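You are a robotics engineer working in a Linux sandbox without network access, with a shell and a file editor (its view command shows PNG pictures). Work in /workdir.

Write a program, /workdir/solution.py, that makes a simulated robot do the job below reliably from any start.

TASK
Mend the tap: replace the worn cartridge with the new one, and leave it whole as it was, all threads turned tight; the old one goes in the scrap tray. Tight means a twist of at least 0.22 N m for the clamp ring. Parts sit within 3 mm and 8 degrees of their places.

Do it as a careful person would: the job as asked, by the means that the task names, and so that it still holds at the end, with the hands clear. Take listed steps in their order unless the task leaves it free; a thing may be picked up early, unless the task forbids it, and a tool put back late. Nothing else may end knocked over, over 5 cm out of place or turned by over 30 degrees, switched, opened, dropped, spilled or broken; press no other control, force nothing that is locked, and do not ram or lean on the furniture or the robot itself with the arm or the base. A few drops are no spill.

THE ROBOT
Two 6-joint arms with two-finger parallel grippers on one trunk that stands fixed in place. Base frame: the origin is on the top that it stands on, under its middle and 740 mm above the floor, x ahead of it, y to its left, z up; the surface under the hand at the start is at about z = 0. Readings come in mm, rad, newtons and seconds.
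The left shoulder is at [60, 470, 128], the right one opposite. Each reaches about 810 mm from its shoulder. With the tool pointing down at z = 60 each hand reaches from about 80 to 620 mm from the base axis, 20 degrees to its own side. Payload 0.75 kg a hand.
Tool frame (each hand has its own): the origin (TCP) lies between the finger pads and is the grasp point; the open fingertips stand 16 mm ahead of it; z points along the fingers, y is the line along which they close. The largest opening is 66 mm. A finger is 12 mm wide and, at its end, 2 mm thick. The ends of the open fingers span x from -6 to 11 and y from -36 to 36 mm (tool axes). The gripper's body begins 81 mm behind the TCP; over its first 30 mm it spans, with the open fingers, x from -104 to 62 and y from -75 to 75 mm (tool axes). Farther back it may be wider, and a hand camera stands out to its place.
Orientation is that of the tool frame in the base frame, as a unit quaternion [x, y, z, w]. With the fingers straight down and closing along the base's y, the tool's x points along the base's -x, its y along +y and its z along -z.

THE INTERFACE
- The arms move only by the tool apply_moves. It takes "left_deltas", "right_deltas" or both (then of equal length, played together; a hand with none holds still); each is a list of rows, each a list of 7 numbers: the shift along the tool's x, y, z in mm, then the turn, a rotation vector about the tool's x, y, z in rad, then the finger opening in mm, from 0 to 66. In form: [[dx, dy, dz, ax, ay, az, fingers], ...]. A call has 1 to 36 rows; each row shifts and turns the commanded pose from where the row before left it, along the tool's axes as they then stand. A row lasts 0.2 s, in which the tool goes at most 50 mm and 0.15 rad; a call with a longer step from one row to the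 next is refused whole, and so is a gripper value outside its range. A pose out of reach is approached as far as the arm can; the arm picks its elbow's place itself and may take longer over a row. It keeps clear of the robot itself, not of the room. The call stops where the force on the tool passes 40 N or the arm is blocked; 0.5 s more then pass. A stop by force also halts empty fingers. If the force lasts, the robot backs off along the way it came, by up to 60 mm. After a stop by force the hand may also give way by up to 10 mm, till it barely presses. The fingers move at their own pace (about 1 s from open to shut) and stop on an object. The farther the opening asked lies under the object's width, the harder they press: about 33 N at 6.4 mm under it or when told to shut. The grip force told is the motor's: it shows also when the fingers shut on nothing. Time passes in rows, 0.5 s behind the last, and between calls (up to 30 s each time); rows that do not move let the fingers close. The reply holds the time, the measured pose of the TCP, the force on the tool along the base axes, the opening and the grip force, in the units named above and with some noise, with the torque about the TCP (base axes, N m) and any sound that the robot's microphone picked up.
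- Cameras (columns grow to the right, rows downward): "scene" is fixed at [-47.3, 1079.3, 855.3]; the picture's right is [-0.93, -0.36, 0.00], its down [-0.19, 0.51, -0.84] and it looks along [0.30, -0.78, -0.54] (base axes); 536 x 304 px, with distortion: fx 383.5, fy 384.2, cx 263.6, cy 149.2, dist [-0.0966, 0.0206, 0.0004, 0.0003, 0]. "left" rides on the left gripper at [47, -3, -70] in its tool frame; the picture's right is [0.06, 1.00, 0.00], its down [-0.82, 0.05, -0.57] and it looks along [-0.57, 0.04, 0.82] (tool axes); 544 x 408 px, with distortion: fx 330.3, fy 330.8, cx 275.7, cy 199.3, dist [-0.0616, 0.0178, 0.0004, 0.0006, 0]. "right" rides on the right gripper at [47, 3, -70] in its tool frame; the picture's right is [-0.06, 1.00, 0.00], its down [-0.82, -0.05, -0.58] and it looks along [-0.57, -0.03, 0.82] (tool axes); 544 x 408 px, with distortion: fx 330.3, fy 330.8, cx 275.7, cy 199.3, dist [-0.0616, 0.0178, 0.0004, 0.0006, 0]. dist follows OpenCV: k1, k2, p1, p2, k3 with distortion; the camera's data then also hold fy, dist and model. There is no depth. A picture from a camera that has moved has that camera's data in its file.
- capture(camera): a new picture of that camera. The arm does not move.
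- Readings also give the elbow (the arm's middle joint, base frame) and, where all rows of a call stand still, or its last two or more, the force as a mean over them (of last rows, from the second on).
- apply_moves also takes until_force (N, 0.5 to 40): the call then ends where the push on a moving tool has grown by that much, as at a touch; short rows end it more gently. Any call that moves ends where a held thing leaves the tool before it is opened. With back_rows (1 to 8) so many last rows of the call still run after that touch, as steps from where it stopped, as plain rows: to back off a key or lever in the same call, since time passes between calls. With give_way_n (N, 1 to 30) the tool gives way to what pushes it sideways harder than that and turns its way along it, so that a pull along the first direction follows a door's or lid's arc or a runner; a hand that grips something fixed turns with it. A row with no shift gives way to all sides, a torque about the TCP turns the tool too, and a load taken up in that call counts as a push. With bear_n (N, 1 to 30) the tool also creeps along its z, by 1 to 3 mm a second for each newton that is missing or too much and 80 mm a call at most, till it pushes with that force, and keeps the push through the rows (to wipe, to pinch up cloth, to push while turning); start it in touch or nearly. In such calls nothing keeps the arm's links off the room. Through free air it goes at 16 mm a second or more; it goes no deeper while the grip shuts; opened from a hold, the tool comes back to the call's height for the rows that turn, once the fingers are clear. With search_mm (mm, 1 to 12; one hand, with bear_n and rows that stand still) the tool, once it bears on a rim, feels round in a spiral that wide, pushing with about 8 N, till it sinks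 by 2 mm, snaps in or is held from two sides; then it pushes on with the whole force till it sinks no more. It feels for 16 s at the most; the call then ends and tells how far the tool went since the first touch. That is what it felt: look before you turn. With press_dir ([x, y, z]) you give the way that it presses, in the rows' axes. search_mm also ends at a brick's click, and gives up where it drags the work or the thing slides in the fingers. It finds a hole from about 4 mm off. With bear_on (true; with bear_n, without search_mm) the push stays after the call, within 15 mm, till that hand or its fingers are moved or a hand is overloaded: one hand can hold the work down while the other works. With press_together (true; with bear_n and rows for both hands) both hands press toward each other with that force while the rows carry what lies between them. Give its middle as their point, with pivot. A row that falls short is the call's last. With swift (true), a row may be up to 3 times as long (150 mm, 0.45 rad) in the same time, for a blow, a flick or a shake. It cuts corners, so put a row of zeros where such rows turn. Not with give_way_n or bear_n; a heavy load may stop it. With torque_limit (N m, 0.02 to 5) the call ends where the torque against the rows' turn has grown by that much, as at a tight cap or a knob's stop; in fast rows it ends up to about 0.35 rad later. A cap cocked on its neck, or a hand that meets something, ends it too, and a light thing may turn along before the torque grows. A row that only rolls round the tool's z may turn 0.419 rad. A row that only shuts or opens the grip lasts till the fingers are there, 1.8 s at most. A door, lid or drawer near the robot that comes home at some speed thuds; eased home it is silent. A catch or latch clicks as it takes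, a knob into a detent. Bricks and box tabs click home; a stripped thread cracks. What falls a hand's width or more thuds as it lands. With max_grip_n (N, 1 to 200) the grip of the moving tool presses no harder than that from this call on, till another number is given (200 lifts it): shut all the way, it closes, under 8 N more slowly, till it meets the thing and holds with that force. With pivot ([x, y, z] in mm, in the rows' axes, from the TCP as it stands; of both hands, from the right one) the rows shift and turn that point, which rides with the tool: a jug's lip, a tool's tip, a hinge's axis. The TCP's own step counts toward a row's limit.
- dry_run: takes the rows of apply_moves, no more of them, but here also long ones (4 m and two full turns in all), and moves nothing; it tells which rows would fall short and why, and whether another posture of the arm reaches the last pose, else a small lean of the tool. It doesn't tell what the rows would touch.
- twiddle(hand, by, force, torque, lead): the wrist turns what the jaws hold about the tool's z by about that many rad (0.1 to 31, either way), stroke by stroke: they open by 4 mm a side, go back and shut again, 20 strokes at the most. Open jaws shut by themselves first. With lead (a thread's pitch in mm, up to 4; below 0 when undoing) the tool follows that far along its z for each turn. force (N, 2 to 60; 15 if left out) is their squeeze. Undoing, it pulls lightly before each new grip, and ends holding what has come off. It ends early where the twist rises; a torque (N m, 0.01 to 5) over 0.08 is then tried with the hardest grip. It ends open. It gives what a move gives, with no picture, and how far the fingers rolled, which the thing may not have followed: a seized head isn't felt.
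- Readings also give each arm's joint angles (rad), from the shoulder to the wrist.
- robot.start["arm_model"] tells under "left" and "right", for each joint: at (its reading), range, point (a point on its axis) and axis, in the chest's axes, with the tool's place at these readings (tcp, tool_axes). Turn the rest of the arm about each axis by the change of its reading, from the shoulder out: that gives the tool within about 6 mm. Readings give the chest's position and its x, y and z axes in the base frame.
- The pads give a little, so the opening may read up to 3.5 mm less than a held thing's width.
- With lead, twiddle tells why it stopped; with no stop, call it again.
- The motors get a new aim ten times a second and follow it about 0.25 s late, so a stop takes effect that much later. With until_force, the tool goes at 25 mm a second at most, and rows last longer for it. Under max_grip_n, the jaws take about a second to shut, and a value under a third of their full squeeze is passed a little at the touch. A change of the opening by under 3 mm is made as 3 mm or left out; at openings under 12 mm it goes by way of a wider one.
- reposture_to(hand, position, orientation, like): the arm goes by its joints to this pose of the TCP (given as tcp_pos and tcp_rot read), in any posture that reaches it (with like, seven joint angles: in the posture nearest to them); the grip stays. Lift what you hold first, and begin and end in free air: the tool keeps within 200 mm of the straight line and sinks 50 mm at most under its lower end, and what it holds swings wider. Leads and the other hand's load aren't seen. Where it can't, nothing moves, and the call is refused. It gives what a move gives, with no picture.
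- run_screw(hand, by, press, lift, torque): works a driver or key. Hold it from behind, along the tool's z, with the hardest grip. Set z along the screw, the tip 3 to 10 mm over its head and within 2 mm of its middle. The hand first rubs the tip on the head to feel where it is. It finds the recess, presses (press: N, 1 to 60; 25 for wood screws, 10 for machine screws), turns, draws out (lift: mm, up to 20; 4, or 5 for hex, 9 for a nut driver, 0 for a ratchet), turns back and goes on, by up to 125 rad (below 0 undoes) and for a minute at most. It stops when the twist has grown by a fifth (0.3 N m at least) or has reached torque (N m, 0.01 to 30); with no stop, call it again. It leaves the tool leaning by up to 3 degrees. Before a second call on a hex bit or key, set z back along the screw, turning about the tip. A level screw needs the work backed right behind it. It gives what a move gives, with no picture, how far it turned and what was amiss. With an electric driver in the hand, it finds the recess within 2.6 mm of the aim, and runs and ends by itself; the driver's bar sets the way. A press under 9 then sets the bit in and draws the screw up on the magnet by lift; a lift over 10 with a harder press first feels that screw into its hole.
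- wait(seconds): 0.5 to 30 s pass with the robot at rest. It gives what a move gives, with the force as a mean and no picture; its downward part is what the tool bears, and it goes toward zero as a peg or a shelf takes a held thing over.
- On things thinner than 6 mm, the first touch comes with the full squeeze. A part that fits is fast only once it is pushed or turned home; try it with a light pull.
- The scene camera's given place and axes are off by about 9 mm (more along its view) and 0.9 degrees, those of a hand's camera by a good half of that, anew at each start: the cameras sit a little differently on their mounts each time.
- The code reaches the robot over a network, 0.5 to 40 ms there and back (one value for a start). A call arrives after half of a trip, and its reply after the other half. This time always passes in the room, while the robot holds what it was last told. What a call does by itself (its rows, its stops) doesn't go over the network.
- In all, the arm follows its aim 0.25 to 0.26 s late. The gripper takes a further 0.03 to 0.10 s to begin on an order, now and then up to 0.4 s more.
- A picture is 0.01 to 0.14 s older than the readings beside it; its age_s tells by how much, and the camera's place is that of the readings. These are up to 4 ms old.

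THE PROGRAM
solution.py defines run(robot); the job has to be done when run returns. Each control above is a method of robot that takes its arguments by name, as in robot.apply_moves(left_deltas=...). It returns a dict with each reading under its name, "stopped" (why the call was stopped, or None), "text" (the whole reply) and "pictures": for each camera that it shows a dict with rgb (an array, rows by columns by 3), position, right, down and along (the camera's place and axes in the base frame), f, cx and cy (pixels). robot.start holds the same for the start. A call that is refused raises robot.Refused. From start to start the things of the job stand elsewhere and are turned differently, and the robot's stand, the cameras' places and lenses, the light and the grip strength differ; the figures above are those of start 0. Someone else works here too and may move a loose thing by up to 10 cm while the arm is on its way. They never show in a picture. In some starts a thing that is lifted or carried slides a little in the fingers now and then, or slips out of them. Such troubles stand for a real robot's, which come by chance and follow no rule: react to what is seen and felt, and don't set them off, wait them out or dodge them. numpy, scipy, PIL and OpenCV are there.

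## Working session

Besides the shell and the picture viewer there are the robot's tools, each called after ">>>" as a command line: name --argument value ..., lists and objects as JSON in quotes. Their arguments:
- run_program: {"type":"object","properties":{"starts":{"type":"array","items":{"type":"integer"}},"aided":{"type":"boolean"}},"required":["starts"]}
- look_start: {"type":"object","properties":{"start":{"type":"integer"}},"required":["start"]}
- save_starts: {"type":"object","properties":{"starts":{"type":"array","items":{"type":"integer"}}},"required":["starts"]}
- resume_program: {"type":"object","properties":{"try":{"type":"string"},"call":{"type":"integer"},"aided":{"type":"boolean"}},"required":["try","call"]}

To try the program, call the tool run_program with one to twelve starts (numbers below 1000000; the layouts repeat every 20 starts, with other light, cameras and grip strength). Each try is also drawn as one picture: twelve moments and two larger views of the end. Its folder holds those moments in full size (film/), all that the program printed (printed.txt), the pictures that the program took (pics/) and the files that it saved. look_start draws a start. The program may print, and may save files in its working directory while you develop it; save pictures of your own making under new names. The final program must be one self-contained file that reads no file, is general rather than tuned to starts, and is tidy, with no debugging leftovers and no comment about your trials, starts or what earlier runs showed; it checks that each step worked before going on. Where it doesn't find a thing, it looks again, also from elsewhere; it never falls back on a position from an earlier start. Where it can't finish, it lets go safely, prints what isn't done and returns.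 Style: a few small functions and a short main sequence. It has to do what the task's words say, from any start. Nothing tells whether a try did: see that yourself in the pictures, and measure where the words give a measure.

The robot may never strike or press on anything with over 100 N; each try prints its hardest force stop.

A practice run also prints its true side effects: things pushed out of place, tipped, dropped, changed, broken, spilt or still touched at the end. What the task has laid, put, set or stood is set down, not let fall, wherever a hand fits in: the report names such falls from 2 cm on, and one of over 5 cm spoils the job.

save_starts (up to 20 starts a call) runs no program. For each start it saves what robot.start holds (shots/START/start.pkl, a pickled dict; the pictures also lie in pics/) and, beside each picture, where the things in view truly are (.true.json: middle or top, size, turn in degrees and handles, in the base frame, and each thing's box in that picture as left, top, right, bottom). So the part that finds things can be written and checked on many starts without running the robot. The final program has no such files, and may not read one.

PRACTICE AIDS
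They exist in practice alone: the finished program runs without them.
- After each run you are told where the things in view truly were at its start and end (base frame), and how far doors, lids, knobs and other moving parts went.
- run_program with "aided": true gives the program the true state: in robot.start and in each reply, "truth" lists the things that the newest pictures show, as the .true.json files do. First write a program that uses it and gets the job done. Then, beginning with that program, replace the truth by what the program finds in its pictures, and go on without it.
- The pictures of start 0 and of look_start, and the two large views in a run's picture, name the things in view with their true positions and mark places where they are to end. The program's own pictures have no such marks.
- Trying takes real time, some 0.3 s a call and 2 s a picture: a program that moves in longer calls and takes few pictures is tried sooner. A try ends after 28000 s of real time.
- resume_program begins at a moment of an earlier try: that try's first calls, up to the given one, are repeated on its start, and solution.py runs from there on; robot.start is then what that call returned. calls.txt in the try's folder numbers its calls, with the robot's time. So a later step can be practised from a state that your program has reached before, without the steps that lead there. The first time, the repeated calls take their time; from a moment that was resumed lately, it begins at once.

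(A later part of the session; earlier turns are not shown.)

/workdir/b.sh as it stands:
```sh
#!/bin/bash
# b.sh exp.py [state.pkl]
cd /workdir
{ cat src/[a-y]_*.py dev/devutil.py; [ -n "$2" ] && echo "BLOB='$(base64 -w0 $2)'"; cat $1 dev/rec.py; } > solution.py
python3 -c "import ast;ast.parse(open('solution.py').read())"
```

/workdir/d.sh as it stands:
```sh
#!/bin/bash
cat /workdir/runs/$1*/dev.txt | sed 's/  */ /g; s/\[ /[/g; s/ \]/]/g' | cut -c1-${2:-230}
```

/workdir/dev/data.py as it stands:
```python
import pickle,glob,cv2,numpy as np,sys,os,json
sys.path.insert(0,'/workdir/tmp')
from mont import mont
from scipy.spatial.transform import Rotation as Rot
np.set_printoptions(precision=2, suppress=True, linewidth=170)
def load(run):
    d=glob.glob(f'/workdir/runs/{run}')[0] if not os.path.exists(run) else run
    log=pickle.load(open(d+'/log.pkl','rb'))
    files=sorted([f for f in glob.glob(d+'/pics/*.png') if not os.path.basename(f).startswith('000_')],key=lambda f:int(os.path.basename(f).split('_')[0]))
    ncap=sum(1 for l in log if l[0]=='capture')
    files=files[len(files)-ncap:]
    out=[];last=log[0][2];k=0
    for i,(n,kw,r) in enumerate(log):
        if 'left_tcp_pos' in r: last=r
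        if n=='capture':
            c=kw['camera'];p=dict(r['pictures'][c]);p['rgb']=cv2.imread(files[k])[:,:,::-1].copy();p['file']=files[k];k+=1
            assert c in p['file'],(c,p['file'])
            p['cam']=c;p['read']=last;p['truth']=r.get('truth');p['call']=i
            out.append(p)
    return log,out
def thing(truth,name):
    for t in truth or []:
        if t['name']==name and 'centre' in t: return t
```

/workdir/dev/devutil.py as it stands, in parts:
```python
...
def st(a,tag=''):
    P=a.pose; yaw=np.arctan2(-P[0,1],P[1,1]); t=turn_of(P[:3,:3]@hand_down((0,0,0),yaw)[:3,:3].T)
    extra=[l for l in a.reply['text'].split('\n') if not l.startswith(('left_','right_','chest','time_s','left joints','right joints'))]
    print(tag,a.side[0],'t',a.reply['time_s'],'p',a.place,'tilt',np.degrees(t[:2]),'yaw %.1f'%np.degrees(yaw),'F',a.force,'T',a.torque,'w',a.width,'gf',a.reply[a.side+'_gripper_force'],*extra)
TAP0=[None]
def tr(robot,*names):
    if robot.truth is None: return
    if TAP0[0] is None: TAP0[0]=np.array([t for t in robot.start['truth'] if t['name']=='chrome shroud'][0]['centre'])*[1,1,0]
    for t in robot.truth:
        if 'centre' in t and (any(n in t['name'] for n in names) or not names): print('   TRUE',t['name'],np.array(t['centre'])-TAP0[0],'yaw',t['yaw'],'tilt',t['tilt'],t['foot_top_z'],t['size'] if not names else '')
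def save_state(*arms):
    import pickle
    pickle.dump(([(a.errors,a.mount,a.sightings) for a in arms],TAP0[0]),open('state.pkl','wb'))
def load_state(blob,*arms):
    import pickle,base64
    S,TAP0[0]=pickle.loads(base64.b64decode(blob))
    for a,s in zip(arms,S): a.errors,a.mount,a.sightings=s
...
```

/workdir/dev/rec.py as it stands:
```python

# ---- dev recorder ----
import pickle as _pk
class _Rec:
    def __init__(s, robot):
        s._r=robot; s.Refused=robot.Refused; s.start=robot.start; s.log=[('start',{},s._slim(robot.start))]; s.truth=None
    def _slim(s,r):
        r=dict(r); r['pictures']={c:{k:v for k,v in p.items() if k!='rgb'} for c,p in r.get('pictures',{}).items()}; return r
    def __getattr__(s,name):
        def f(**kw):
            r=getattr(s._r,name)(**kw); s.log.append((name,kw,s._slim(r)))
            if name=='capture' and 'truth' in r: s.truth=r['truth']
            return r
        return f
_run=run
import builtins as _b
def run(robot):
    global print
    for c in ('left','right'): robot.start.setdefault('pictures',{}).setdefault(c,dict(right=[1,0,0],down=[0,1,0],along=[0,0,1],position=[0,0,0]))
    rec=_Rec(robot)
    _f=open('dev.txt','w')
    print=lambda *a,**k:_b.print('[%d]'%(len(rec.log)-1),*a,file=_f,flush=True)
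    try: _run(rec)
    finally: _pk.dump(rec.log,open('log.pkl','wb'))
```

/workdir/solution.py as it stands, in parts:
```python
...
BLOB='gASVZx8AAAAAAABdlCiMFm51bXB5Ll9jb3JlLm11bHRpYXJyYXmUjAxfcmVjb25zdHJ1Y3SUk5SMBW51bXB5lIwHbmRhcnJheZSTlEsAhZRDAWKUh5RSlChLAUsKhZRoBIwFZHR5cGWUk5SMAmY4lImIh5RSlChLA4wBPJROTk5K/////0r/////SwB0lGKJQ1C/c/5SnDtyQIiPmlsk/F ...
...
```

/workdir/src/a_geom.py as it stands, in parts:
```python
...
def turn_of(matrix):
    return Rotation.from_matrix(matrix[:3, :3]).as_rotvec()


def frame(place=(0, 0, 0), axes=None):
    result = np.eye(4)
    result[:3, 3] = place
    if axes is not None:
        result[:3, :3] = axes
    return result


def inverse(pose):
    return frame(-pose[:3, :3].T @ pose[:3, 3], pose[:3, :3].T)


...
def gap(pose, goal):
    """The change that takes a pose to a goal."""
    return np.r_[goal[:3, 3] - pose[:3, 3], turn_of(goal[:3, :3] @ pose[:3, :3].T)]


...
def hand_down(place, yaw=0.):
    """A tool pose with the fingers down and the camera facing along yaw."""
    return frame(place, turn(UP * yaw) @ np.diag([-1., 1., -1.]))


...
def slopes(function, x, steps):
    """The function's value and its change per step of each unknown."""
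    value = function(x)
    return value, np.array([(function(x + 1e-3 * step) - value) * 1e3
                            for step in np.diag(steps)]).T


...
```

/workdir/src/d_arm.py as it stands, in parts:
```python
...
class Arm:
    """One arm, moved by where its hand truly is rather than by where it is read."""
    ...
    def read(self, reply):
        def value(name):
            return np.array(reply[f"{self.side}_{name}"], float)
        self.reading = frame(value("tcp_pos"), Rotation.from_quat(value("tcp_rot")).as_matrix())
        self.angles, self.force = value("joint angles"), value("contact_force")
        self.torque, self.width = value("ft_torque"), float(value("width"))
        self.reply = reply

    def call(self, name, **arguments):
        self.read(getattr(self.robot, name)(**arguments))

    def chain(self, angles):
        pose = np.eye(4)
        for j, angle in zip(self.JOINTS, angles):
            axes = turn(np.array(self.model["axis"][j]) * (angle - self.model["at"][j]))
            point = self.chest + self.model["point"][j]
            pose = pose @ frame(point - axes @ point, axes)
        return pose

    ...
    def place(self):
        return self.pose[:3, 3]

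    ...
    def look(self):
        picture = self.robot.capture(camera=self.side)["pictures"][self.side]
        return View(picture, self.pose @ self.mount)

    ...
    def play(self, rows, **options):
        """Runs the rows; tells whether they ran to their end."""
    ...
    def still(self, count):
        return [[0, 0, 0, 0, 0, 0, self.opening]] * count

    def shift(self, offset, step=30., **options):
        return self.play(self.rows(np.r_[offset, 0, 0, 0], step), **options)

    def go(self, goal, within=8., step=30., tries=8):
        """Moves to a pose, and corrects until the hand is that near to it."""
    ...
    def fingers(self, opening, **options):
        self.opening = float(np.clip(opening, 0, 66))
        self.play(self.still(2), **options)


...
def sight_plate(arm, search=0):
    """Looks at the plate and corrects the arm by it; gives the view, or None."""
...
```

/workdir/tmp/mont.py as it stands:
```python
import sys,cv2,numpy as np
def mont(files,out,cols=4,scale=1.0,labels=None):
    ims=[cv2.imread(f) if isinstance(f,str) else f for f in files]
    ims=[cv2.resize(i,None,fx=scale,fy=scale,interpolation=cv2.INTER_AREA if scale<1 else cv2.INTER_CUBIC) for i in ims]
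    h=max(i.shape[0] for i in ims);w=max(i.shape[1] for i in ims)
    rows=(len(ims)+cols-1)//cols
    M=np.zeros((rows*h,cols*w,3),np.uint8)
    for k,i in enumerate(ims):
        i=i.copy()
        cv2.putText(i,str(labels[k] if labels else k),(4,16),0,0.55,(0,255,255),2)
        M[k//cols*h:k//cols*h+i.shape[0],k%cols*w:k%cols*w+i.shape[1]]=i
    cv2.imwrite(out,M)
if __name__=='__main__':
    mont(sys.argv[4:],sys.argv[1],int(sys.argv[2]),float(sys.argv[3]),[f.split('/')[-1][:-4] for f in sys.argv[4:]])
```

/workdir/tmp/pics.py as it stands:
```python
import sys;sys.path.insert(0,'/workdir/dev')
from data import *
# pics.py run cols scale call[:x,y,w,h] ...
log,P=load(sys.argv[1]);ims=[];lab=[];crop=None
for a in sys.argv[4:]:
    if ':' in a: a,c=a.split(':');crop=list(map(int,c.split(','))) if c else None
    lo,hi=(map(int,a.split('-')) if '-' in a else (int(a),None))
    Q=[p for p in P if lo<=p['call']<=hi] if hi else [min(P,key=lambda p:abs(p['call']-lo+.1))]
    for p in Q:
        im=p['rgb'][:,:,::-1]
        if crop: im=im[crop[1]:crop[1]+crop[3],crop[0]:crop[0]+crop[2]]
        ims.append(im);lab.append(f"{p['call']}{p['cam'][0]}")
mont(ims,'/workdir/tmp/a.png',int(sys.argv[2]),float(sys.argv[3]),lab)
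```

```bash
cd /workdir; ./d.sh 007
```

```text
[4] over l t 76.9 p [-19.1 130.73 33.59] tilt [0.21 -0.32] yaw 0.5 F [1.2 -1.3 4.2] T [0.17 0.14 0.05] w 41.9 gf 33.0
[5] TRUE tap lever [-49. 130. 28.] yaw -90.0 tilt 0 [10.0, 46.0] 
[6] STOPPED stopped in row 8 (left hand): the force on the tool changed by as much as was asked; the commanded pose now lies on the row's line, as far along as the tool got
[6] down l t 79.0 p [-19.28 131.28 23.27] tilt [0.44 -0.1] yaw 0.1 F [-2. 1.9 -0.9] T [-0.24 -0.31 -0.06] w 41.9 gf 32.4 stopped in row 8 (left hand): the force on the tool changed by as much as was asked; the commanded pose now l
[7] TRUE tap lever [-49. 131. 18.] yaw -91.0 tilt 0 [0.0, 37.0] 
[8] open l t 80.3 p [-19.48 131.9 23.07] tilt [0.56 -0.1] yaw 0.2 F [-0.7 2.8 0.] T [-0.27 -0.11 0.02] w 65.8 gf 0.1
[10] TRUE tap lever [-49. 130. 18.] yaw -91.0 tilt 0 [0.0, 36.0] 
[26] l t 93.6 p [0.43 -0.61 131.26] tilt [0.01 0.08] yaw -0.0 F [3.2 -7.8 -0.7] T [-0.18 -0.23 -0.01] w 65.8 gf 0.0
[29] grip l t 95.0 p [0.47 0.88 131.2] tilt [0.24 0.2] yaw 0.1 F [1.9 -3.2 -0.1] T [-0.24 -0.26 0.01] w 48.1 gf 33.0
[32] pull l t 96.0 p [0.47 0.98 131.2] tilt [0.24 0.2] yaw 0.2 F [0.7 -1.8 -9.3] T [-0.38 -0.3 0.02] w 48.1 gf 33.1
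[33] TRUE chrome shroud [0. 0. 115.] yaw -90.0 tilt 0 [92.0, 138.0] 
[34] pull l t 96.9 p [0.06 1.35 137.12] tilt [0.46 0.32] yaw 0.2 F [0. 0.2 -6.8] T [-0.27 -0.15 -0.02] w 48.1 gf 32.8 heard: pop
[35] TRUE chrome shroud [0. 1. 121.] yaw -90.0 tilt 0 [98.0, 144.0] 
[36] pull l t 97.8 p [0.15 1.34 140.23] tilt [0.46 0.44] yaw 0.3 F [2.1 -2.6 -8.1] T [-0.35 -0.17 0.03] w 48.1 gf 33.4
[37] TRUE chrome shroud [0. 1. 124.] yaw -90.0 tilt 0 [101.0, 147.0] 
[38] pull l t 98.8 p [0.35 1.42 143.44] tilt [0.57 0.56] yaw 0.3 F [2.9 -5.1 -8.7] T [-0.34 -0.15 -0.03] w 48.1 gf 32.9
[39] TRUE chrome shroud [0. 1. 128.] yaw -90.0 tilt 0 [104.0, 151.0] 
[42] TRUE new cartridge [-8. -130. 33.] yaw 141.0 tilt 0 [0.0, 67.0] [30.0, 33.0, 66.0]
[42] TRUE tap lever [-49. 130. 18.] yaw -91.0 tilt 0 [0.0, 36.0] [44.0, 104.0, 36.0]
[42] TRUE clamp ring [0. 0. 115.] yaw -95.0 tilt 0 [98.0, 132.0] [42.0, 42.0, 34.0]
[42] TRUE chrome shroud [-2. 3. 200.] yaw -90.0 tilt 1 [176.0, 223.0] [49.0, 49.0, 46.0]
[42] TRUE worn cartridge [-2. 0. 125.] yaw -94.0 tilt 0 [92.0, 158.0] [30.0, 33.0, 66.0]
[42] TRUE scrap tray [-155. -119. 13.] yaw -69.0 tilt 0 [0.0, 25.0] [120.0, 90.0, 25.0]
[42] TRUE leaflet [330. 128. 133.] yaw -93.0 tilt 0 [0.0, 265.0] [420.0, 193.0, 265.0]
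[46] over l t 107.3 p [-20.24 210.16 48.95] tilt [0.19 -0.1] yaw 0.1 F [2.3 -2.3 2.1] T [-0.04 0.12 0.03] w 48.1 gf 33.3
[47] TRUE chrome shroud [-19. 209. 33.] yaw -90.0 tilt 0 [10.0, 56.0] 
[48] STOPPED stopped in row 8 (left hand): the force on the tool changed by as much as was asked; the commanded pose now lies on the row's line, as far along as the tool got
[48] down l t 109.4 p [-19.79 209.87 39.16] tilt [0.21 -0.24] yaw 0.0 F [0.1 -0.4 1.8] T [-0.07 -0.06 0.08] w 48.1 gf 33.1 stopped in row 8 (left hand): the force on the tool changed by as much as was asked; the commanded pose now
[49] TRUE chrome shroud [-18. 209. 23.] yaw -90.0 tilt 0 [0.0, 46.0] 
[50] open l t 110.7 p [-21.23 211.23 38.81] tilt [0.55 0.23] yaw 0.1 F [-2.8 1.7 -0.1] T [-0.18 -0.24 0.01] w 66.0 gf 0.0
[52] TRUE chrome shroud [-18. 209. 23.] yaw -90.0 tilt 0 [0.0, 46.0] 
[64] TRUE new cartridge [-8. -130. 33.] yaw 141.0 tilt 0 [0.0, 67.0] [30.0, 33.0, 66.0]
[64] TRUE tap lever [-49. 130. 18.] yaw -91.0 tilt 0 [0.0, 36.0] [44.0, 104.0, 36.0]
[64] TRUE clamp ring [0. 0. 115.] yaw -95.0 tilt 0 [98.0, 132.0] [42.0, 42.0, 34.0]
[64] TRUE chrome shroud [-18. 209. 23.] yaw -90.0 tilt 0 [0.0, 46.0] [49.0, 49.0, 46.0]
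[64] TRUE worn cartridge [-2. 0. 125.] yaw -94.0 tilt 0 [92.0, 158.0] [30.0, 33.0, 66.0]
[64] TRUE scrap tray [-155. -119. 13.] yaw -69.0 tilt 0 [0.0, 25.0] [120.0, 90.0, 25.0]
[64] TRUE leaflet [330. 128. 133.] yaw -93.0 tilt 0 [0.0, 265.0] [420.0, 193.0, 265.0]
```

```bash
cd /workdir; sed -i "/print('STOPPED'/d" src/d_arm.py; sed -i "s/'gf',a.reply\[a.side+'_gripper_force'\],\*extra)/'gf',a.reply[a.side+'_gripper_force'],*[e.replace('the force on the tool changed by as much as was asked','force').replace(\"; the commanded pose now lies on the row's line, as far along as the tool got\",'') for e in extra])/" dev/devutil.py
tail -1 runs/007*/calls.txt
cat > dev/e5.py <<'E'
def run(robot):
    L,R=Arm(robot,'left'),Arm(robot,'right'); load_state(BLOB,L,R)
    L.go(hand_down((0,0,150),-1.9),1.5); sight_plate(L)
    L.go(hand_down((0,0,126),-1.9),1); st(L); L.look(); R.look()
    L.fingers(0); st(L,'grip'); L.look(); R.look(); tr(robot,'ring')
    for k in range(8):
        L.play([[0,0,0,0,0,-.05 if k<3 else -.2,0]]*3); st(L,'turn'); L.look(); tr(robot,'ring')
    L.fingers(56)
    for k in range(8):
        L.call('twiddle',hand='left',by=-3.2,force=30,lead=-2); st(L,'tw'); R.look(); tr(robot,'ring')
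        if L.width<43: break
    L.look()
    save_state(L,R)
E
./b.sh dev/e5.py runs/007_start1/state.pkl
```

```text
163 121.0 s capture
```

>>> resume_program --try "007_start1" --call 163 --aided true

```text
start 1: the program ran to its end; ended at 230 s after 44 calls; force stops 0; side effects: none; picture: runs/008_start1/film.png
truly, at the start (base frame, mm): new cartridge middle [292.0, -30.0, 33.0], turned 141.0 degrees; tap lever middle [270.0, 100.0, 157.0], turned -90.0 degrees; chrome shroud middle [300.0, 100.0, 115.0], turned -90.0 degrees; scrap tray top [145.0, -19.0, 4.0], turned -69.0 degrees; leaflet middle [630.0, 228.0, 133.0], turned -93.0 degrees; scrap tray middle [145.0, -19.0, 13.0], turned -69.0 degrees
truly, at the end (base frame, mm): new cartridge middle [292.0, -30.0, 33.0], turned 141.0 degrees; tap lever middle [251.0, 230.0, 18.0], turned -91.0 degrees; clamp ring middle [300.0, 100.0, 117.0], turned -77.0 degrees; chrome shroud middle [282.0, 309.0, 23.0], turned -90.0 degrees; worn cartridge middle [299.0, 100.0, 126.0], turned -90.0 degrees; scrap tray top [145.0, -19.0, 4.0], turned -69.0 degrees; scrap tray middle [145.0, -19.0, 13.0], turned -69.0 degrees; leaflet middle [630.0, 228.0, 133.0], turned -93.0 degrees
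```

```bash
cd /workdir; ./d.sh 008 400
```

```text
[17] l t 135.3 p [-0.78 -0.26 124.61] tilt [-0.13 0.39] yaw -109.0 F [1.6 -2.8 0.3] T [-0.15 -0.02 0.03] w 66.0 gf 0.0
[20] grip l t 137.2 p [-0.58 -0.16 124.7] tilt [-0.06 0.3] yaw -109.0 F [2.4 -4.1 -0.3] T [-0.14 -0.04 0.05] w 43.4 gf 33.2
[22] TRUE clamp ring [0. 0. 115.] yaw -95.0 tilt 0 [98.0, 132.0] 
[23] turn l t 138.4 p [-0.48 -0.16 124.7] tilt [-0.04 0.34] yaw -102.3 F [6.1 -9.2 3.2] T [0.3 0.3 -0.26] w 43.4 gf 32.7
[24] TRUE clamp ring [0. 0. 115.] yaw -88.0 tilt 0 [98.0, 132.0] 
[25] turn l t 139.5 p [-0.38 -0.16 124.7] tilt [-0.09 0.28] yaw -93.2 F [6.2 -7.7 4.6] T [0.29 0.32 -0.18] w 43.4 gf 32.8
[26] TRUE clamp ring [0. 0. 115.] yaw -79.0 tilt 0 [98.0, 132.0] 
[27] turn l t 140.7 p [-0.28 -0.16 124.69] tilt [-0.05 0.28] yaw -84.0 F [5.4 -6.9 3.6] T [0.12 0.24 -0.08] w 43.4 gf 33.5
[28] TRUE clamp ring [0. 0. 115.] yaw -70.0 tilt 0 [98.0, 132.0] 
[29] turn l t 141.8 p [0. -0.14 124.59] tilt [-0.02 0.17] yaw -49.3 F [4.1 -6.7 3.3] T [-0.14 0.21 -0.02] w 43.4 gf 32.6
[30] TRUE clamp ring [0. 0. 115.] yaw -35.0 tilt 0 [98.0, 132.0] 
[31] turn l t 143.0 p [0.3 0.25 124.69] tilt [0.07 0.27] yaw -14.7 F [1.4 -0.8 2.5] T [-0.52 0.06 -0.07] w 43.4 gf 32.7
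[32] TRUE clamp ring [0. 0. 115.] yaw -1.0 tilt 0 [98.0, 132.0] 
[33] turn l t 144.1 p [0.59 0.85 124.59] tilt [0.06 0.26] yaw 19.5 F [1. -0.2 2.1] T [-0.49 -0.06 -0.04] w 43.4 gf 32.7
[34] TRUE clamp ring [0. 0. 115.] yaw 34.0 tilt 0 [98.0, 132.0] 
[35] turn l t 145.3 p [0.38 1.24 124.7] tilt [0.18 0.3] yaw 53.7 F [1.3 -0.3 2.3] T [-0.4 -0.22 -0.02] w 43.4 gf 32.7
[36] TRUE clamp ring [0. 0. 116.] yaw 68.0 tilt 0 [99.0, 133.0] 
[37] turn l t 146.4 p [-0.21 1.33 124.92] tilt [0.17 0.51] yaw 88.0 F [2. -1.4 2.6] T [-0.2 0.02 -0.09] w 43.4 gf 33.4
[38] TRUE clamp ring [0. 0. 116.] yaw 102.0 tilt 0 [99.0, 133.0] 
[40] tw l t 194.7 p [1.35 -2.87 152.15] tilt [0.76 -0.38] yaw -91.2 F [0.9 -1.4 -1.4] T [-0.24 -0.14 0.02] w 65.3 gf 0.0 stopped: force; the commanded pose is now the measured one fingers rolled: -3.159 strokes: 2
[41] TRUE clamp ring [0. 0. 117.] yaw -77.0 tilt 0 [100.0, 134.0] 
[42] tw l t 230.1 p [-8.81 15.65 149.71] tilt [1.91 1.43] yaw 116.7 F [-2.1 1.5 -1.5] T [-0.22 -0.14 0.01] w 0.0 gf 26.2 fingers rolled: -3.159 strokes: 3 stopped: the grip shut on nothing
[43] TRUE clamp ring [0. 0. 117.] yaw -77.0 tilt 0 [100.0, 134.0] 
```

```bash
cd /workdir; python3 tmp/pics.py 007_start1 3 1 63 64; cp tmp/a.png tmp/b.png; python3 tmp/pics.py 008_start1 3 1 9 21 22; python3 tmp/mont.py tmp/a.png 1 1 tmp/b.png tmp/a.png
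```

```text
(no output)
```

View /workdir/tmp/a.png

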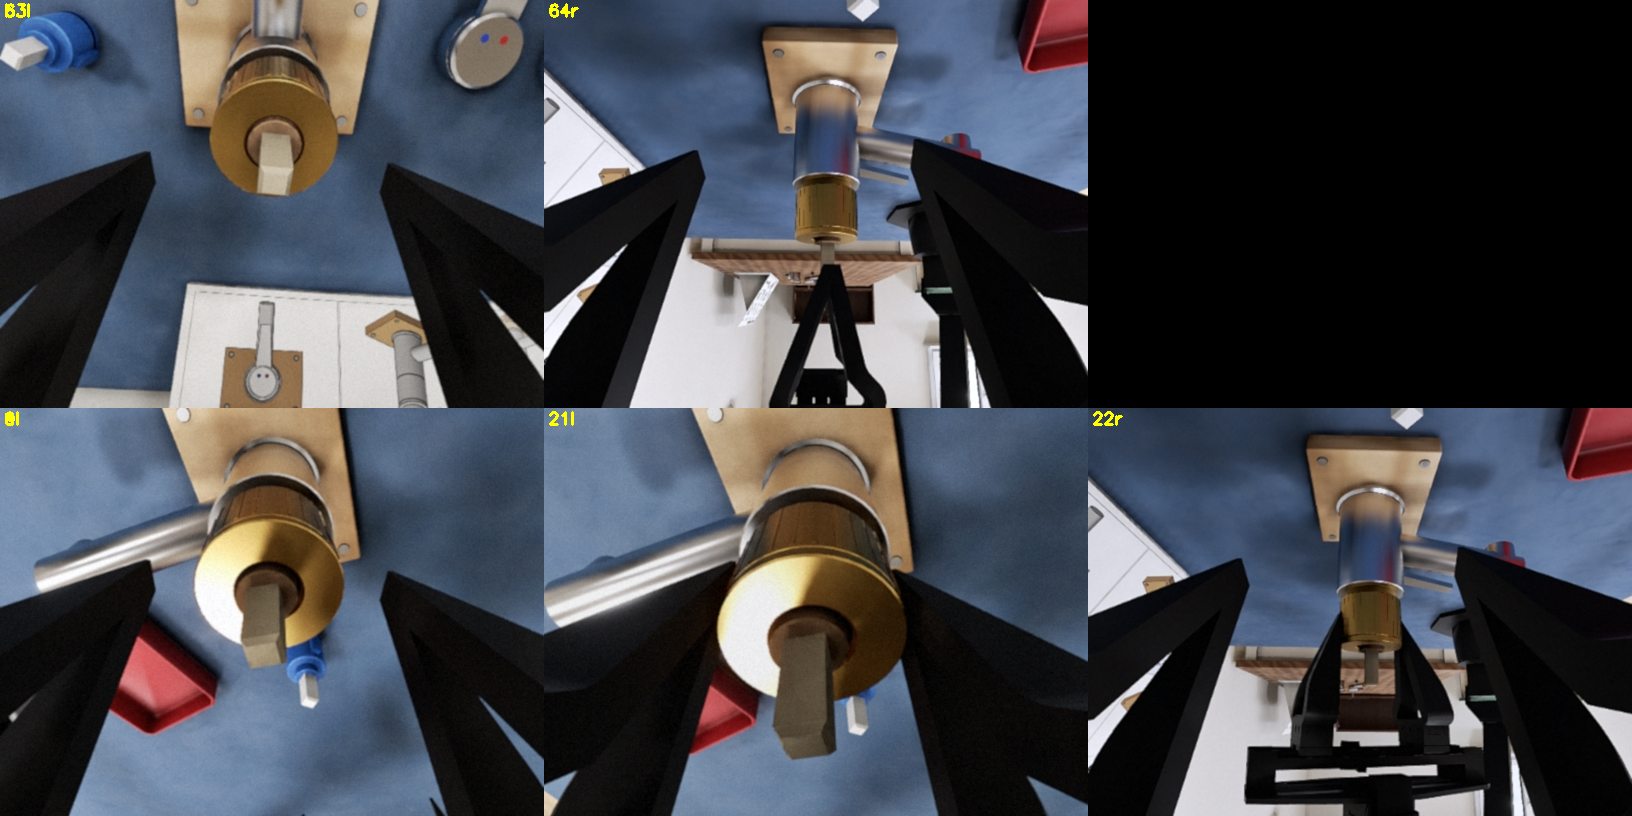

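```bash
cd /workdir; cat > dev/e6.py <<'E'
def park(robot,L,x,y,z,name,yaw=0):
    L.go(hand_down((x,y,L.place[2]),yaw))
    L.go(hand_down((x,y,z+10),yaw),1.5); st(L,'over'); L.look(); tr(robot,name)
    L.shift((0,0,-22),2,until_force=8); st(L,'down'); L.look(); tr(robot,name)
    L.fingers(66); st(L,'open'); L.shift((0,0,60)); L.look(); tr(robot,name)
    L.go(hand_down((x,y,215),yaw))
def run(robot):
    L,R=Arm(robot,'left'),Arm(robot,'right'); load_state(BLOB,L,R)
    z=125
    for k in range(8):
        L.fingers(56)
        L.play([[0,0,0,0,0,.35,56]]*9); 
        L.go(hand_down((0,0,z+k+1),-1.6),2)
        L.fingers(0); st(L,'grip')
        L.play([[0,0,-.1,0,0,-.314,0]]*10); st(L,'turn'); R.look(); tr(robot,'ring')
        z0=L.place[2]
        L.shift((0,0,14),2,until_force=12); st(L,'pull'); R.look(); tr(robot,'ring','worn')
        if L.place[2]-z0>5: break
        L.shift((0,0,-4))
    L.shift((0,0,70),5); st(L); L.look(); R.look(); tr(robot)
    park(robot,L,-100,210,27,'ring')
    L.go(hand_down((-15,0,200)),2); sight_plate(L)
    L.go(hand_down((0,0,180)),1.5); sight_plate(L); R.look(); tr(robot)
    L.go(hand_down((0,0,130)),1.); st(L); L.look(); R.look()
    L.fingers(0); st(L,'grip'); L.look(); R.look(); tr(robot,'worn')
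    for k in range(3):
        ok=L.shift((0,0,5),2.5,until_force=25); st(L,'pull'); R.look(); tr(robot,'worn')
    L.shift((0,0,30),5); st(L); L.look(); R.look(); tr(robot,'worn')
    park(robot,L,-155,-90,42,'worn')
    L.go(hand_down((-40,0,170)),1.5); sight_plate(L); R.look()
    L.go(hand_down((0,0,160)),1.5); sight_plate(L); tr(robot)
    save_state(L,R)
E
./b.sh dev/e6.py runs/007_start1/state.pkl
```

```text
(no output)
```

>>> resume_program --try "008_start1" --call 201 --aided true

```text
start 1: the program ran to its end; ended at 261 s after 125 calls; force stops 0; side effects: none; picture: runs/009_start1/film.png
truly, at the start (base frame, mm): new cartridge middle [292.0, -30.0, 33.0], turned 141.0 degrees; tap lever middle [270.0, 100.0, 157.0], turned -90.0 degrees; chrome shroud middle [300.0, 100.0, 115.0], turned -90.0 degrees; scrap tray top [145.0, -19.0, 4.0], turned -69.0 degrees; leaflet middle [630.0, 228.0, 133.0], turned -93.0 degrees; scrap tray middle [145.0, -19.0, 13.0], turned -69.0 degrees
truly, at the end (base frame, mm): new cartridge middle [292.0, -30.0, 33.0], turned 141.0 degrees; tap lever middle [251.0, 230.0, 18.0], turned -91.0 degrees; clamp ring middle [203.0, 309.0, 17.0], turned -165.0 degrees; chrome shroud middle [282.0, 309.0, 23.0], turned -90.0 degrees; worn cartridge middle [144.0, 3.0, 37.0], turned -93.0 degrees; scrap tray top [145.0, -19.0, 4.0], turned -69.0 degrees; scrap tray middle [145.0, -19.0, 13.0], turned -69.0 degrees; leaflet middle [630.0, 228.0, 133.0], turned -93.0 degrees
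```

```bash
cd /workdir; ./d.sh 009 300 | grep -v -E 'leaflet|tray|lever|shroud|new cart'; grep capture runs/009_start1/calls.txt | awk '$1>201{printf "%d ",$1-201}'
```

```text
[3] grip l t 151.5 p [-0.4 0.45 124.8] tilt [0.1 0.26] yaw -91.6 F [2. -2.9 0.4] T [0.18 0.34 0.] w 43.4 gf 33.1
[4] turn l t 154.0 p [-0.38 0.44 125.2] tilt [0.08 0.27] yaw 87.6 F [1.9 -2.3 3.3] T [0.14 0.18 -0.06] w 43.4 gf 33.1
[5] TRUE clamp ring [0. 0. 117.] yaw -79.0 tilt 0 [100.0, 134.0] 
[6] pull l t 155.5 p [-0.38 0.44 125.3] tilt [0.09 0.27] yaw 87.8 F [-0.3 0.8 -0.1] T [-0.01 0.21 0.01] w 43.4 gf 32.9 stopped in row 5 (left hand): force
[7] TRUE clamp ring [0. 0. 117.] yaw -79.0 tilt 0 [100.0, 134.0] 
[7] TRUE worn cartridge [-2. 0. 125.] yaw -93.0 tilt 0 [92.0, 159.0] 
[14] grip l t 163.6 p [-0.46 -0.64 127.87] tilt [0.18 0.02] yaw -91.6 F [0.1 1.9 -0.3] T [0.23 0.25 -0.02] w 43.4 gf 32.8
[15] turn l t 166.1 p [-0.23 1.63 128.54] tilt [0.49 0.35] yaw 88.0 F [-3.9 6.3 -0.6] T [-0.22 0.19 -0.03] w 43.4 gf 33.3
[16] TRUE clamp ring [0. 0. 117.] yaw 102.0 tilt 0 [100.0, 134.0] 
[17] pull l t 167.6 p [-0.33 1.63 128.54] tilt [0.49 0.35] yaw 88.0 F [-0.8 1. -0.2] T [0.1 0.21 -0.03] w 43.4 gf 33.0 stopped in row 5 (left hand): force
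[18] TRUE clamp ring [0. 0. 117.] yaw 102.0 tilt 0 [100.0, 134.0] 
[18] TRUE worn cartridge [-2. 0. 125.] yaw -93.0 tilt 0 [92.0, 159.0] 
[22] grip l t 173.1 p [-0.31 -0.06 127.99] tilt [0.09 0.27] yaw -92.3 F [1.3 -2.9 5.8] T [0.37 0.05 0.04] w 43.4 gf 33.0
[23] turn l t 175.6 p [-0.21 1.02 128.61] tilt [0.24 0.43] yaw 87.0 F [5.4 -7.8 8.8] T [0.15 0.42 -0.06] w 43.4 gf 32.3
[24] TRUE clamp ring [0. 0. 118.] yaw -78.0 tilt 0 [101.0, 135.0] 
[25] pull l t 177.3 p [-0.19 1.03 128.71] tilt [0.33 0.35] yaw 87.4 F [1.1 0.4 -2.2] T [0.12 0.21 0.] w 43.4 gf 32.8 stopped in row 6 (left hand): force
[26] TRUE clamp ring [0. 0. 118.] yaw -78.0 tilt 0 [101.0, 135.0] 
[26] TRUE worn cartridge [-2. 0. 125.] yaw -93.0 tilt 0 [92.0, 159.0] 
[32] grip l t 184.6 p [-0.29 0.45 129.11] tilt [0.58 0.1] yaw -91.6 F [-2. 3.4 0.5] T [0.19 -0.03 0.02] w 43.4 gf 33.1
[33] turn l t 187.2 p [-0.28 0.64 129.31] tilt [0.66 0.18] yaw 87.7 F [1.2 -0.4 3.9] T [0.14 0.24 -0.08] w 43.4 gf 32.9
[34] TRUE clamp ring [0. 0. 119.] yaw 102.0 tilt 0 [102.0, 136.0] 
[35] pull l t 188.7 p [-0.39 0.75 129.42] tilt [0.58 0.26] yaw 87.9 F [-4.9 8.7 -0.6] T [-0.06 0.1 -0.01] w 43.4 gf 33.2 stopped in row 4 (left hand): force
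[36] TRUE clamp ring [0. 0. 119.] yaw 102.0 tilt 0 [102.0, 136.0] 
[36] TRUE worn cartridge [-2. 0. 125.] yaw -93.0 tilt 0 [92.0, 159.0] 
[48] grip l t 199.9 p [-0.48 -0.05 132.92] tilt [-0.38 -0.22] yaw -91.5 F [1.3 0.5 -1.1] T [-0.37 -0.08 -0.02] w 43.4 gf 32.9
[49] turn l t 202.4 p [-0.62 1.35 133.44] tilt [-0.07 -0.22] yaw 88.0 F [1.4 -1.6 -0.1] T [-0.24 -0.12 -0.03] w 43.4 gf 33.4
[50] TRUE clamp ring [0. 0. 119.] yaw -78.0 tilt 0 [102.0, 137.0] 
[51] pull l t 204.4 p [-0.61 1.6 140.77] tilt [0.42 0.11] yaw 88.2 F [2.7 -1.9 -7.5] T [-0.32 -0.21 -0.03] w 43.4 gf 32.7
[52] TRUE clamp ring [0. 1. 127.] yaw -78.0 tilt 0 [109.0, 144.0] 
[52] TRUE worn cartridge [-2. 0. 125.] yaw -93.0 tilt 0 [92.0, 159.0] 
[53] l t 207.8 p [-4.09 1.99 208.71] tilt [0.82 0.36] yaw 87.9 F [0.4 0. -7.4] T [-0.19 -0.15 -0.01] w 43.4 gf 32.6
[55] TRUE clamp ring [-4. 1. 194.] yaw -78.0 tilt 1 [177.0, 212.0] [42.0, 42.0, 34.0]
[55] TRUE worn cartridge [-2. 0. 125.] yaw -93.0 tilt 0 [92.0, 159.0] [30.0, 33.0, 66.0]
[62] over l t 215.9 p [-100.13 210.71 37.01] tilt [0.07 -0.02] yaw 0.5 F [3.8 -5.3 -3.1] T [0.19 0.26 0.04] w 43.4 gf 32.7
[63] TRUE clamp ring [-99. 211. 23.] yaw -165.0 tilt 0 [6.0, 40.0] 
[64] down l t 217.8 p [-98.02 208.82 31.05] tilt [-0.47 -0.51] yaw 0.6 F [1.4 0.4 -3.2] T [-0.26 -0.17 0.06] w 43.4 gf 32.6 stopped in row 7 (left hand): force
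[65] TRUE clamp ring [-97. 209. 17.] yaw -165.0 tilt 0 [0.0, 34.0] 
[66] open l t 219.2 p [-98.33 209.22 31.07] tilt [-0.47 -0.39] yaw 0.5 F [3.4 -3. -4.4] T [-0.27 -0.12 0.04] w 66.0 gf 0.1
[68] TRUE clamp ring [-97. 209. 17.] yaw -165.0 tilt 0 [0.0, 34.0] 
[82] TRUE clamp ring [-97. 209. 17.] yaw -165.0 tilt 0 [0.0, 34.0] [42.0, 42.0, 34.0]
[82] TRUE worn cartridge [-2. 0. 125.] yaw -93.0 tilt 0 [92.0, 159.0] [30.0, 33.0, 66.0]
[90] l t 236.7 p [-0.09 1.22 129.81] tilt [0.07 0.06] yaw 0.2 F [0.7 0.1 -5.1] T [-0.27 -0.05 0.06] w 66.0 gf 0.0
[93] grip l t 238.2 p [0.52 0.75 130.17] tilt [-0.03 -0.17] yaw 0.2 F [1.2 -1.3 0.] T [-0.27 -0.04 -0.01] w 28.6 gf 33.3
[95] TRUE worn cartridge [-2. 0. 125.] yaw -93.0 tilt 1 [92.0, 159.0] 
[96] pull l t 239.2 p [0.11 0.75 131.09] tilt [0.09 -0.17] yaw 0.5 F [-1.2 2.2 -10.7] T [-0.44 -0.26 0.05] w 28.6 gf 33.4
[97] TRUE worn cartridge [-2. 0. 127.] yaw -92.0 tilt 1 [93.0, 160.0] 
[98] pull l t 240.1 p [0.23 0.73 134.99] tilt [0.32 -0.16] yaw 0.5 F [-0.9 1.4 -15.6] T [-0.42 -0.29 0.02] w 28.6 gf 33.2
[99] TRUE worn cartridge [-2. 0. 130.] yaw -92.0 tilt 0 [97.0, 164.0] 
[100] pull l t 241.1 p [0.52 0.52 139.1] tilt [0.43 -0.16] yaw 0.5 F [0.9 -0.8 -15.9] T [-0.42 -0.3 0.] w 28.6 gf 32.9
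[101] TRUE worn cartridge [-2. 0. 134.] yaw -92.0 tilt 0 [101.0, 168.0] 
[102] l t 242.8 p [-0.12 1.61 171.89] tilt [0.53 -0.14] yaw 0.3 F [1. -1. -6.5] T [-0.22 -0.19 0.01] w 28.6 gf 33.1
[104] TRUE worn cartridge [-3. 1. 167.] yaw -93.0 tilt 1 [134.0, 201.0] 
[111] over l t 249.8 p [-154.94 -89.28 51.6] tilt [0.48 -0.01] yaw 0.4 F [1.2 -6.6 -6.5] T [0.2 0.09 0.01] w 28.6 gf 32.8
[112] TRUE worn cartridge [-158. -89. 47.] yaw -93.0 tilt 1 [13.0, 80.0] 
[113] down l t 252.5 p [-153.77 -96.03 46.25] tilt [-2.04 -0.41] yaw 0.3 F [0.6 -1.1 3.9] T [0.26 0.11 0.06] w 28.6 gf 32.6
[114] TRUE worn cartridge [-157. -95. 41.] yaw -93.0 tilt 3 [7.0, 75.0] 
[115] open l t 253.8 p [-154.05 -96.05 45.55] tilt [-2.04 -0.41] yaw 0.3 F [1.3 -3.9 4.8] T [0.24 0.12 0.07] w 66.0 gf 0.1
[117] TRUE worn cartridge [-156. -97. 37.] yaw -93.0 tilt 0 [4.0, 71.0] 
[125] TRUE clamp ring [-97. 209. 17.] yaw -165.0 tilt 0 [0.0, 34.0] [42.0, 42.0, 34.0]
[125] TRUE worn cartridge [-156. -97. 37.] yaw -93.0 tilt 0 [4.0, 71.0] [30.0, 33.0, 66.0]
5 7 16 18 24 26 34 36 50 52 54 55 63 65 68 78 81 82 91 92 94 95 97 99 101 103 104 112 114 117 121 122 125 
```

```bash
cd /workdir; python3 tmp/pics.py 009_start1 4 1.3 54:120,0,310,340 55 81 82 103 104 121 125
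```

```text
(no output)
```

View /workdir/tmp/a.png

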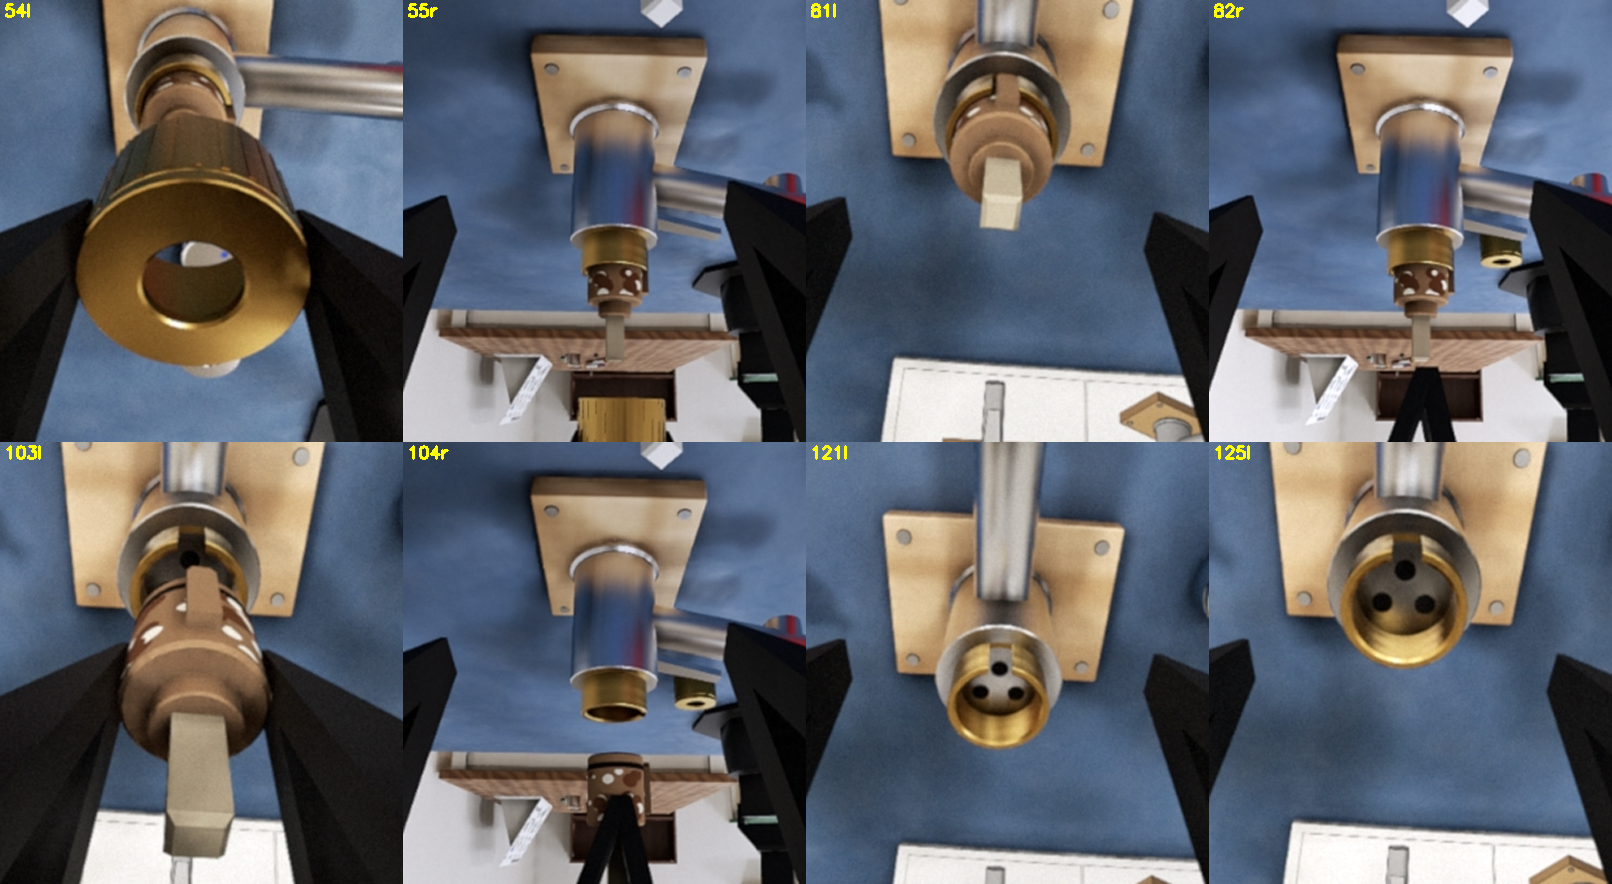

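```bash
cd /workdir; cat > dev/e7.py <<'E'
def run(robot):
    L=Arm(robot,'left')
    m=L.model; T0=frame(L.chest+m['tcp'],Rotation.from_matrix(np.array(m['tool_axes']).T).as_matrix())
    fk=lambda q:L.chain(q)@T0
    L.go(hand_down((300,100,230),-.8),5)
    q=L.angles[list(L.JOINTS)].copy()
    def step(dq,hold=0):
        nonlocal q
        D=inverse(fk(q))@fk(q+dq); q=q+dq
        L.play([[*D[:3,3],*turn_of(D),66]]+L.still(hold))
    out=[]
    for j in range(6):
        for s in [1]*8+[-1]*16+[1]*8:
            step(np.eye(6)[j]*s*(.002 if j<3 else .004),2)
            out.append((j,q.copy(),L.reply))
    for k in range(8):
        L.call('wait',seconds=2); out.append((6,q.copy(),L.reply))
    import pickle; pickle.dump(out,open('steps.pkl','wb'))
E
./b.sh dev/e7.py; python3 -c "import matplotlib" 
```

```text
Traceback (most recent call last):
  File "<string>", line 1, in <module>
    import matplotlib
ModuleNotFoundError: No module named 'matplotlib'
```

>>> run_program --starts '[1]' --aided true

```text
start 1: the program ran to its end; ended at 237 s after 201 calls; force stops 0; side effects: none; picture: runs/010_start1/film.png
truly, at the start (base frame, mm): new cartridge middle [292.0, -30.0, 33.0], turned 141.0 degrees; tap lever middle [270.0, 100.0, 157.0], turned -90.0 degrees; chrome shroud middle [300.0, 100.0, 115.0], turned -90.0 degrees; scrap tray top [145.0, -19.0, 4.0], turned -69.0 degrees; leaflet middle [630.0, 228.0, 133.0], turned -93.0 degrees; scrap tray middle [145.0, -19.0, 13.0], turned -69.0 degrees
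truly, at the end (base frame, mm): new cartridge middle [292.0, -30.0, 33.0], turned 141.0 degrees; tap lever middle [270.0, 100.0, 157.0], turned -90.0 degrees; chrome shroud middle [300.0, 100.0, 115.0], turned -90.0 degrees; scrap tray top [145.0, -19.0, 4.0], turned -69.0 degrees; scrap tray middle [145.0, -19.0, 13.0], turned -69.0 degrees; leaflet middle [630.0, 228.0, 133.0], turned -93.0 degrees
```

```bash
cd /workdir; cat > dev/plot.py <<'E'
import numpy as np,cv2
COL=[(255,0,0),(0,0,255),(0,150,0),(200,0,200),(0,150,200),(0,0,0),(120,120,120)]
def plot(ys,title='',w=520,h=230,xs=None,lines=True):
    im=np.full((h,w,3),255,np.uint8);ys=[np.asarray(y,float) for y in ys]
    xs=[np.arange(len(y)) for y in ys] if xs is None else xs
    lo,hi=min(np.nanmin(y) for y in ys),max(np.nanmax(y) for y in ys);x0,x1=min(min(x) for x in xs),max(max(x) for x in xs)
    f=lambda x,y:(int(45+(x-x0)/(x1-x0+1e-9)*(w-55)),int(h-18-(y-lo)/(hi-lo+1e-9)*(h-40)))
    for v in np.linspace(lo,hi,5): cv2.line(im,f(x0,v),f(x1,v),(225,)*3);cv2.putText(im,'%.3g'%v,(0,f(0,v)[1]+4),0,.38,0)
    for v in np.linspace(x0,x1,5): cv2.putText(im,'%.3g'%v,(f(v,0)[0]-14,h-3),0,.38,0)
    for x,y,c in zip(xs,ys,COL):
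        P=[f(a,b) for a,b in zip(x,y) if np.isfinite(b)]
        if lines: cv2.polylines(im,[np.array(P,np.int32)],False,c,1,cv2.LINE_AA)
        for p in P: cv2.circle(im,p,2,c,-1)
    cv2.putText(im,title,(60,13),0,.45,0);return im
E
cat > dev/S.py <<'E'
import glob,sys
sys.path.insert(0,'/workdir/dev')
from data import *
from plot import plot
for f in sorted(glob.glob('/workdir/src/[a-y]_*.py'))+['/workdir/dev/devutil.py']: exec(compile(open(f).read(),f,'exec'))
class FakeRobot:
    def __init__(s,start): s.start=start
E
cat > tmp/t8.py <<'E'
import sys;sys.path.insert(0,'dev')
from S import *
log,_=load('010_start1');L=Arm(FakeRobot(log[0][2]),'left');D=pickle.load(open('runs/010_start1/steps.pkl','rb'))
m=L.model; T0=frame(L.chest+m['tcp'],Rotation.from_matrix(np.array(m['tool_axes']).T).as_matrix());fk=lambda q:L.chain(q)@T0
Q=[];C=[];T=[]
for j,c,r in D:
    L.read(r);q=L.angles[list(L.JOINTS)];J=slopes(lambda x:gap(fk(q),fk(x)),q,np.ones(6)*.01)[1]*100
    Q.append(q);C.append(c);T.append(J.T@np.r_[L.force/1000,L.torque])
Q,C,T=map(np.array,(Q,C,T));ims=[]
for j in range(6):
    s=slice(max(0,32*j-2),32*j+38)
    ims+=[plot([(C[s,j]-C[0,j])*1e3,(Q[s,j]-C[0,j])*1e3],f'j{j} cmd, meas',h=190),plot([(Q-C)[:,j]*1e3],'err all',h=190),plot([T[:,j]],'tau all',h=190)]
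mont(ims,'tmp/a.png',3,1,['']*18)
E
python3 tmp/t8.py
```

```text
(no output)
```

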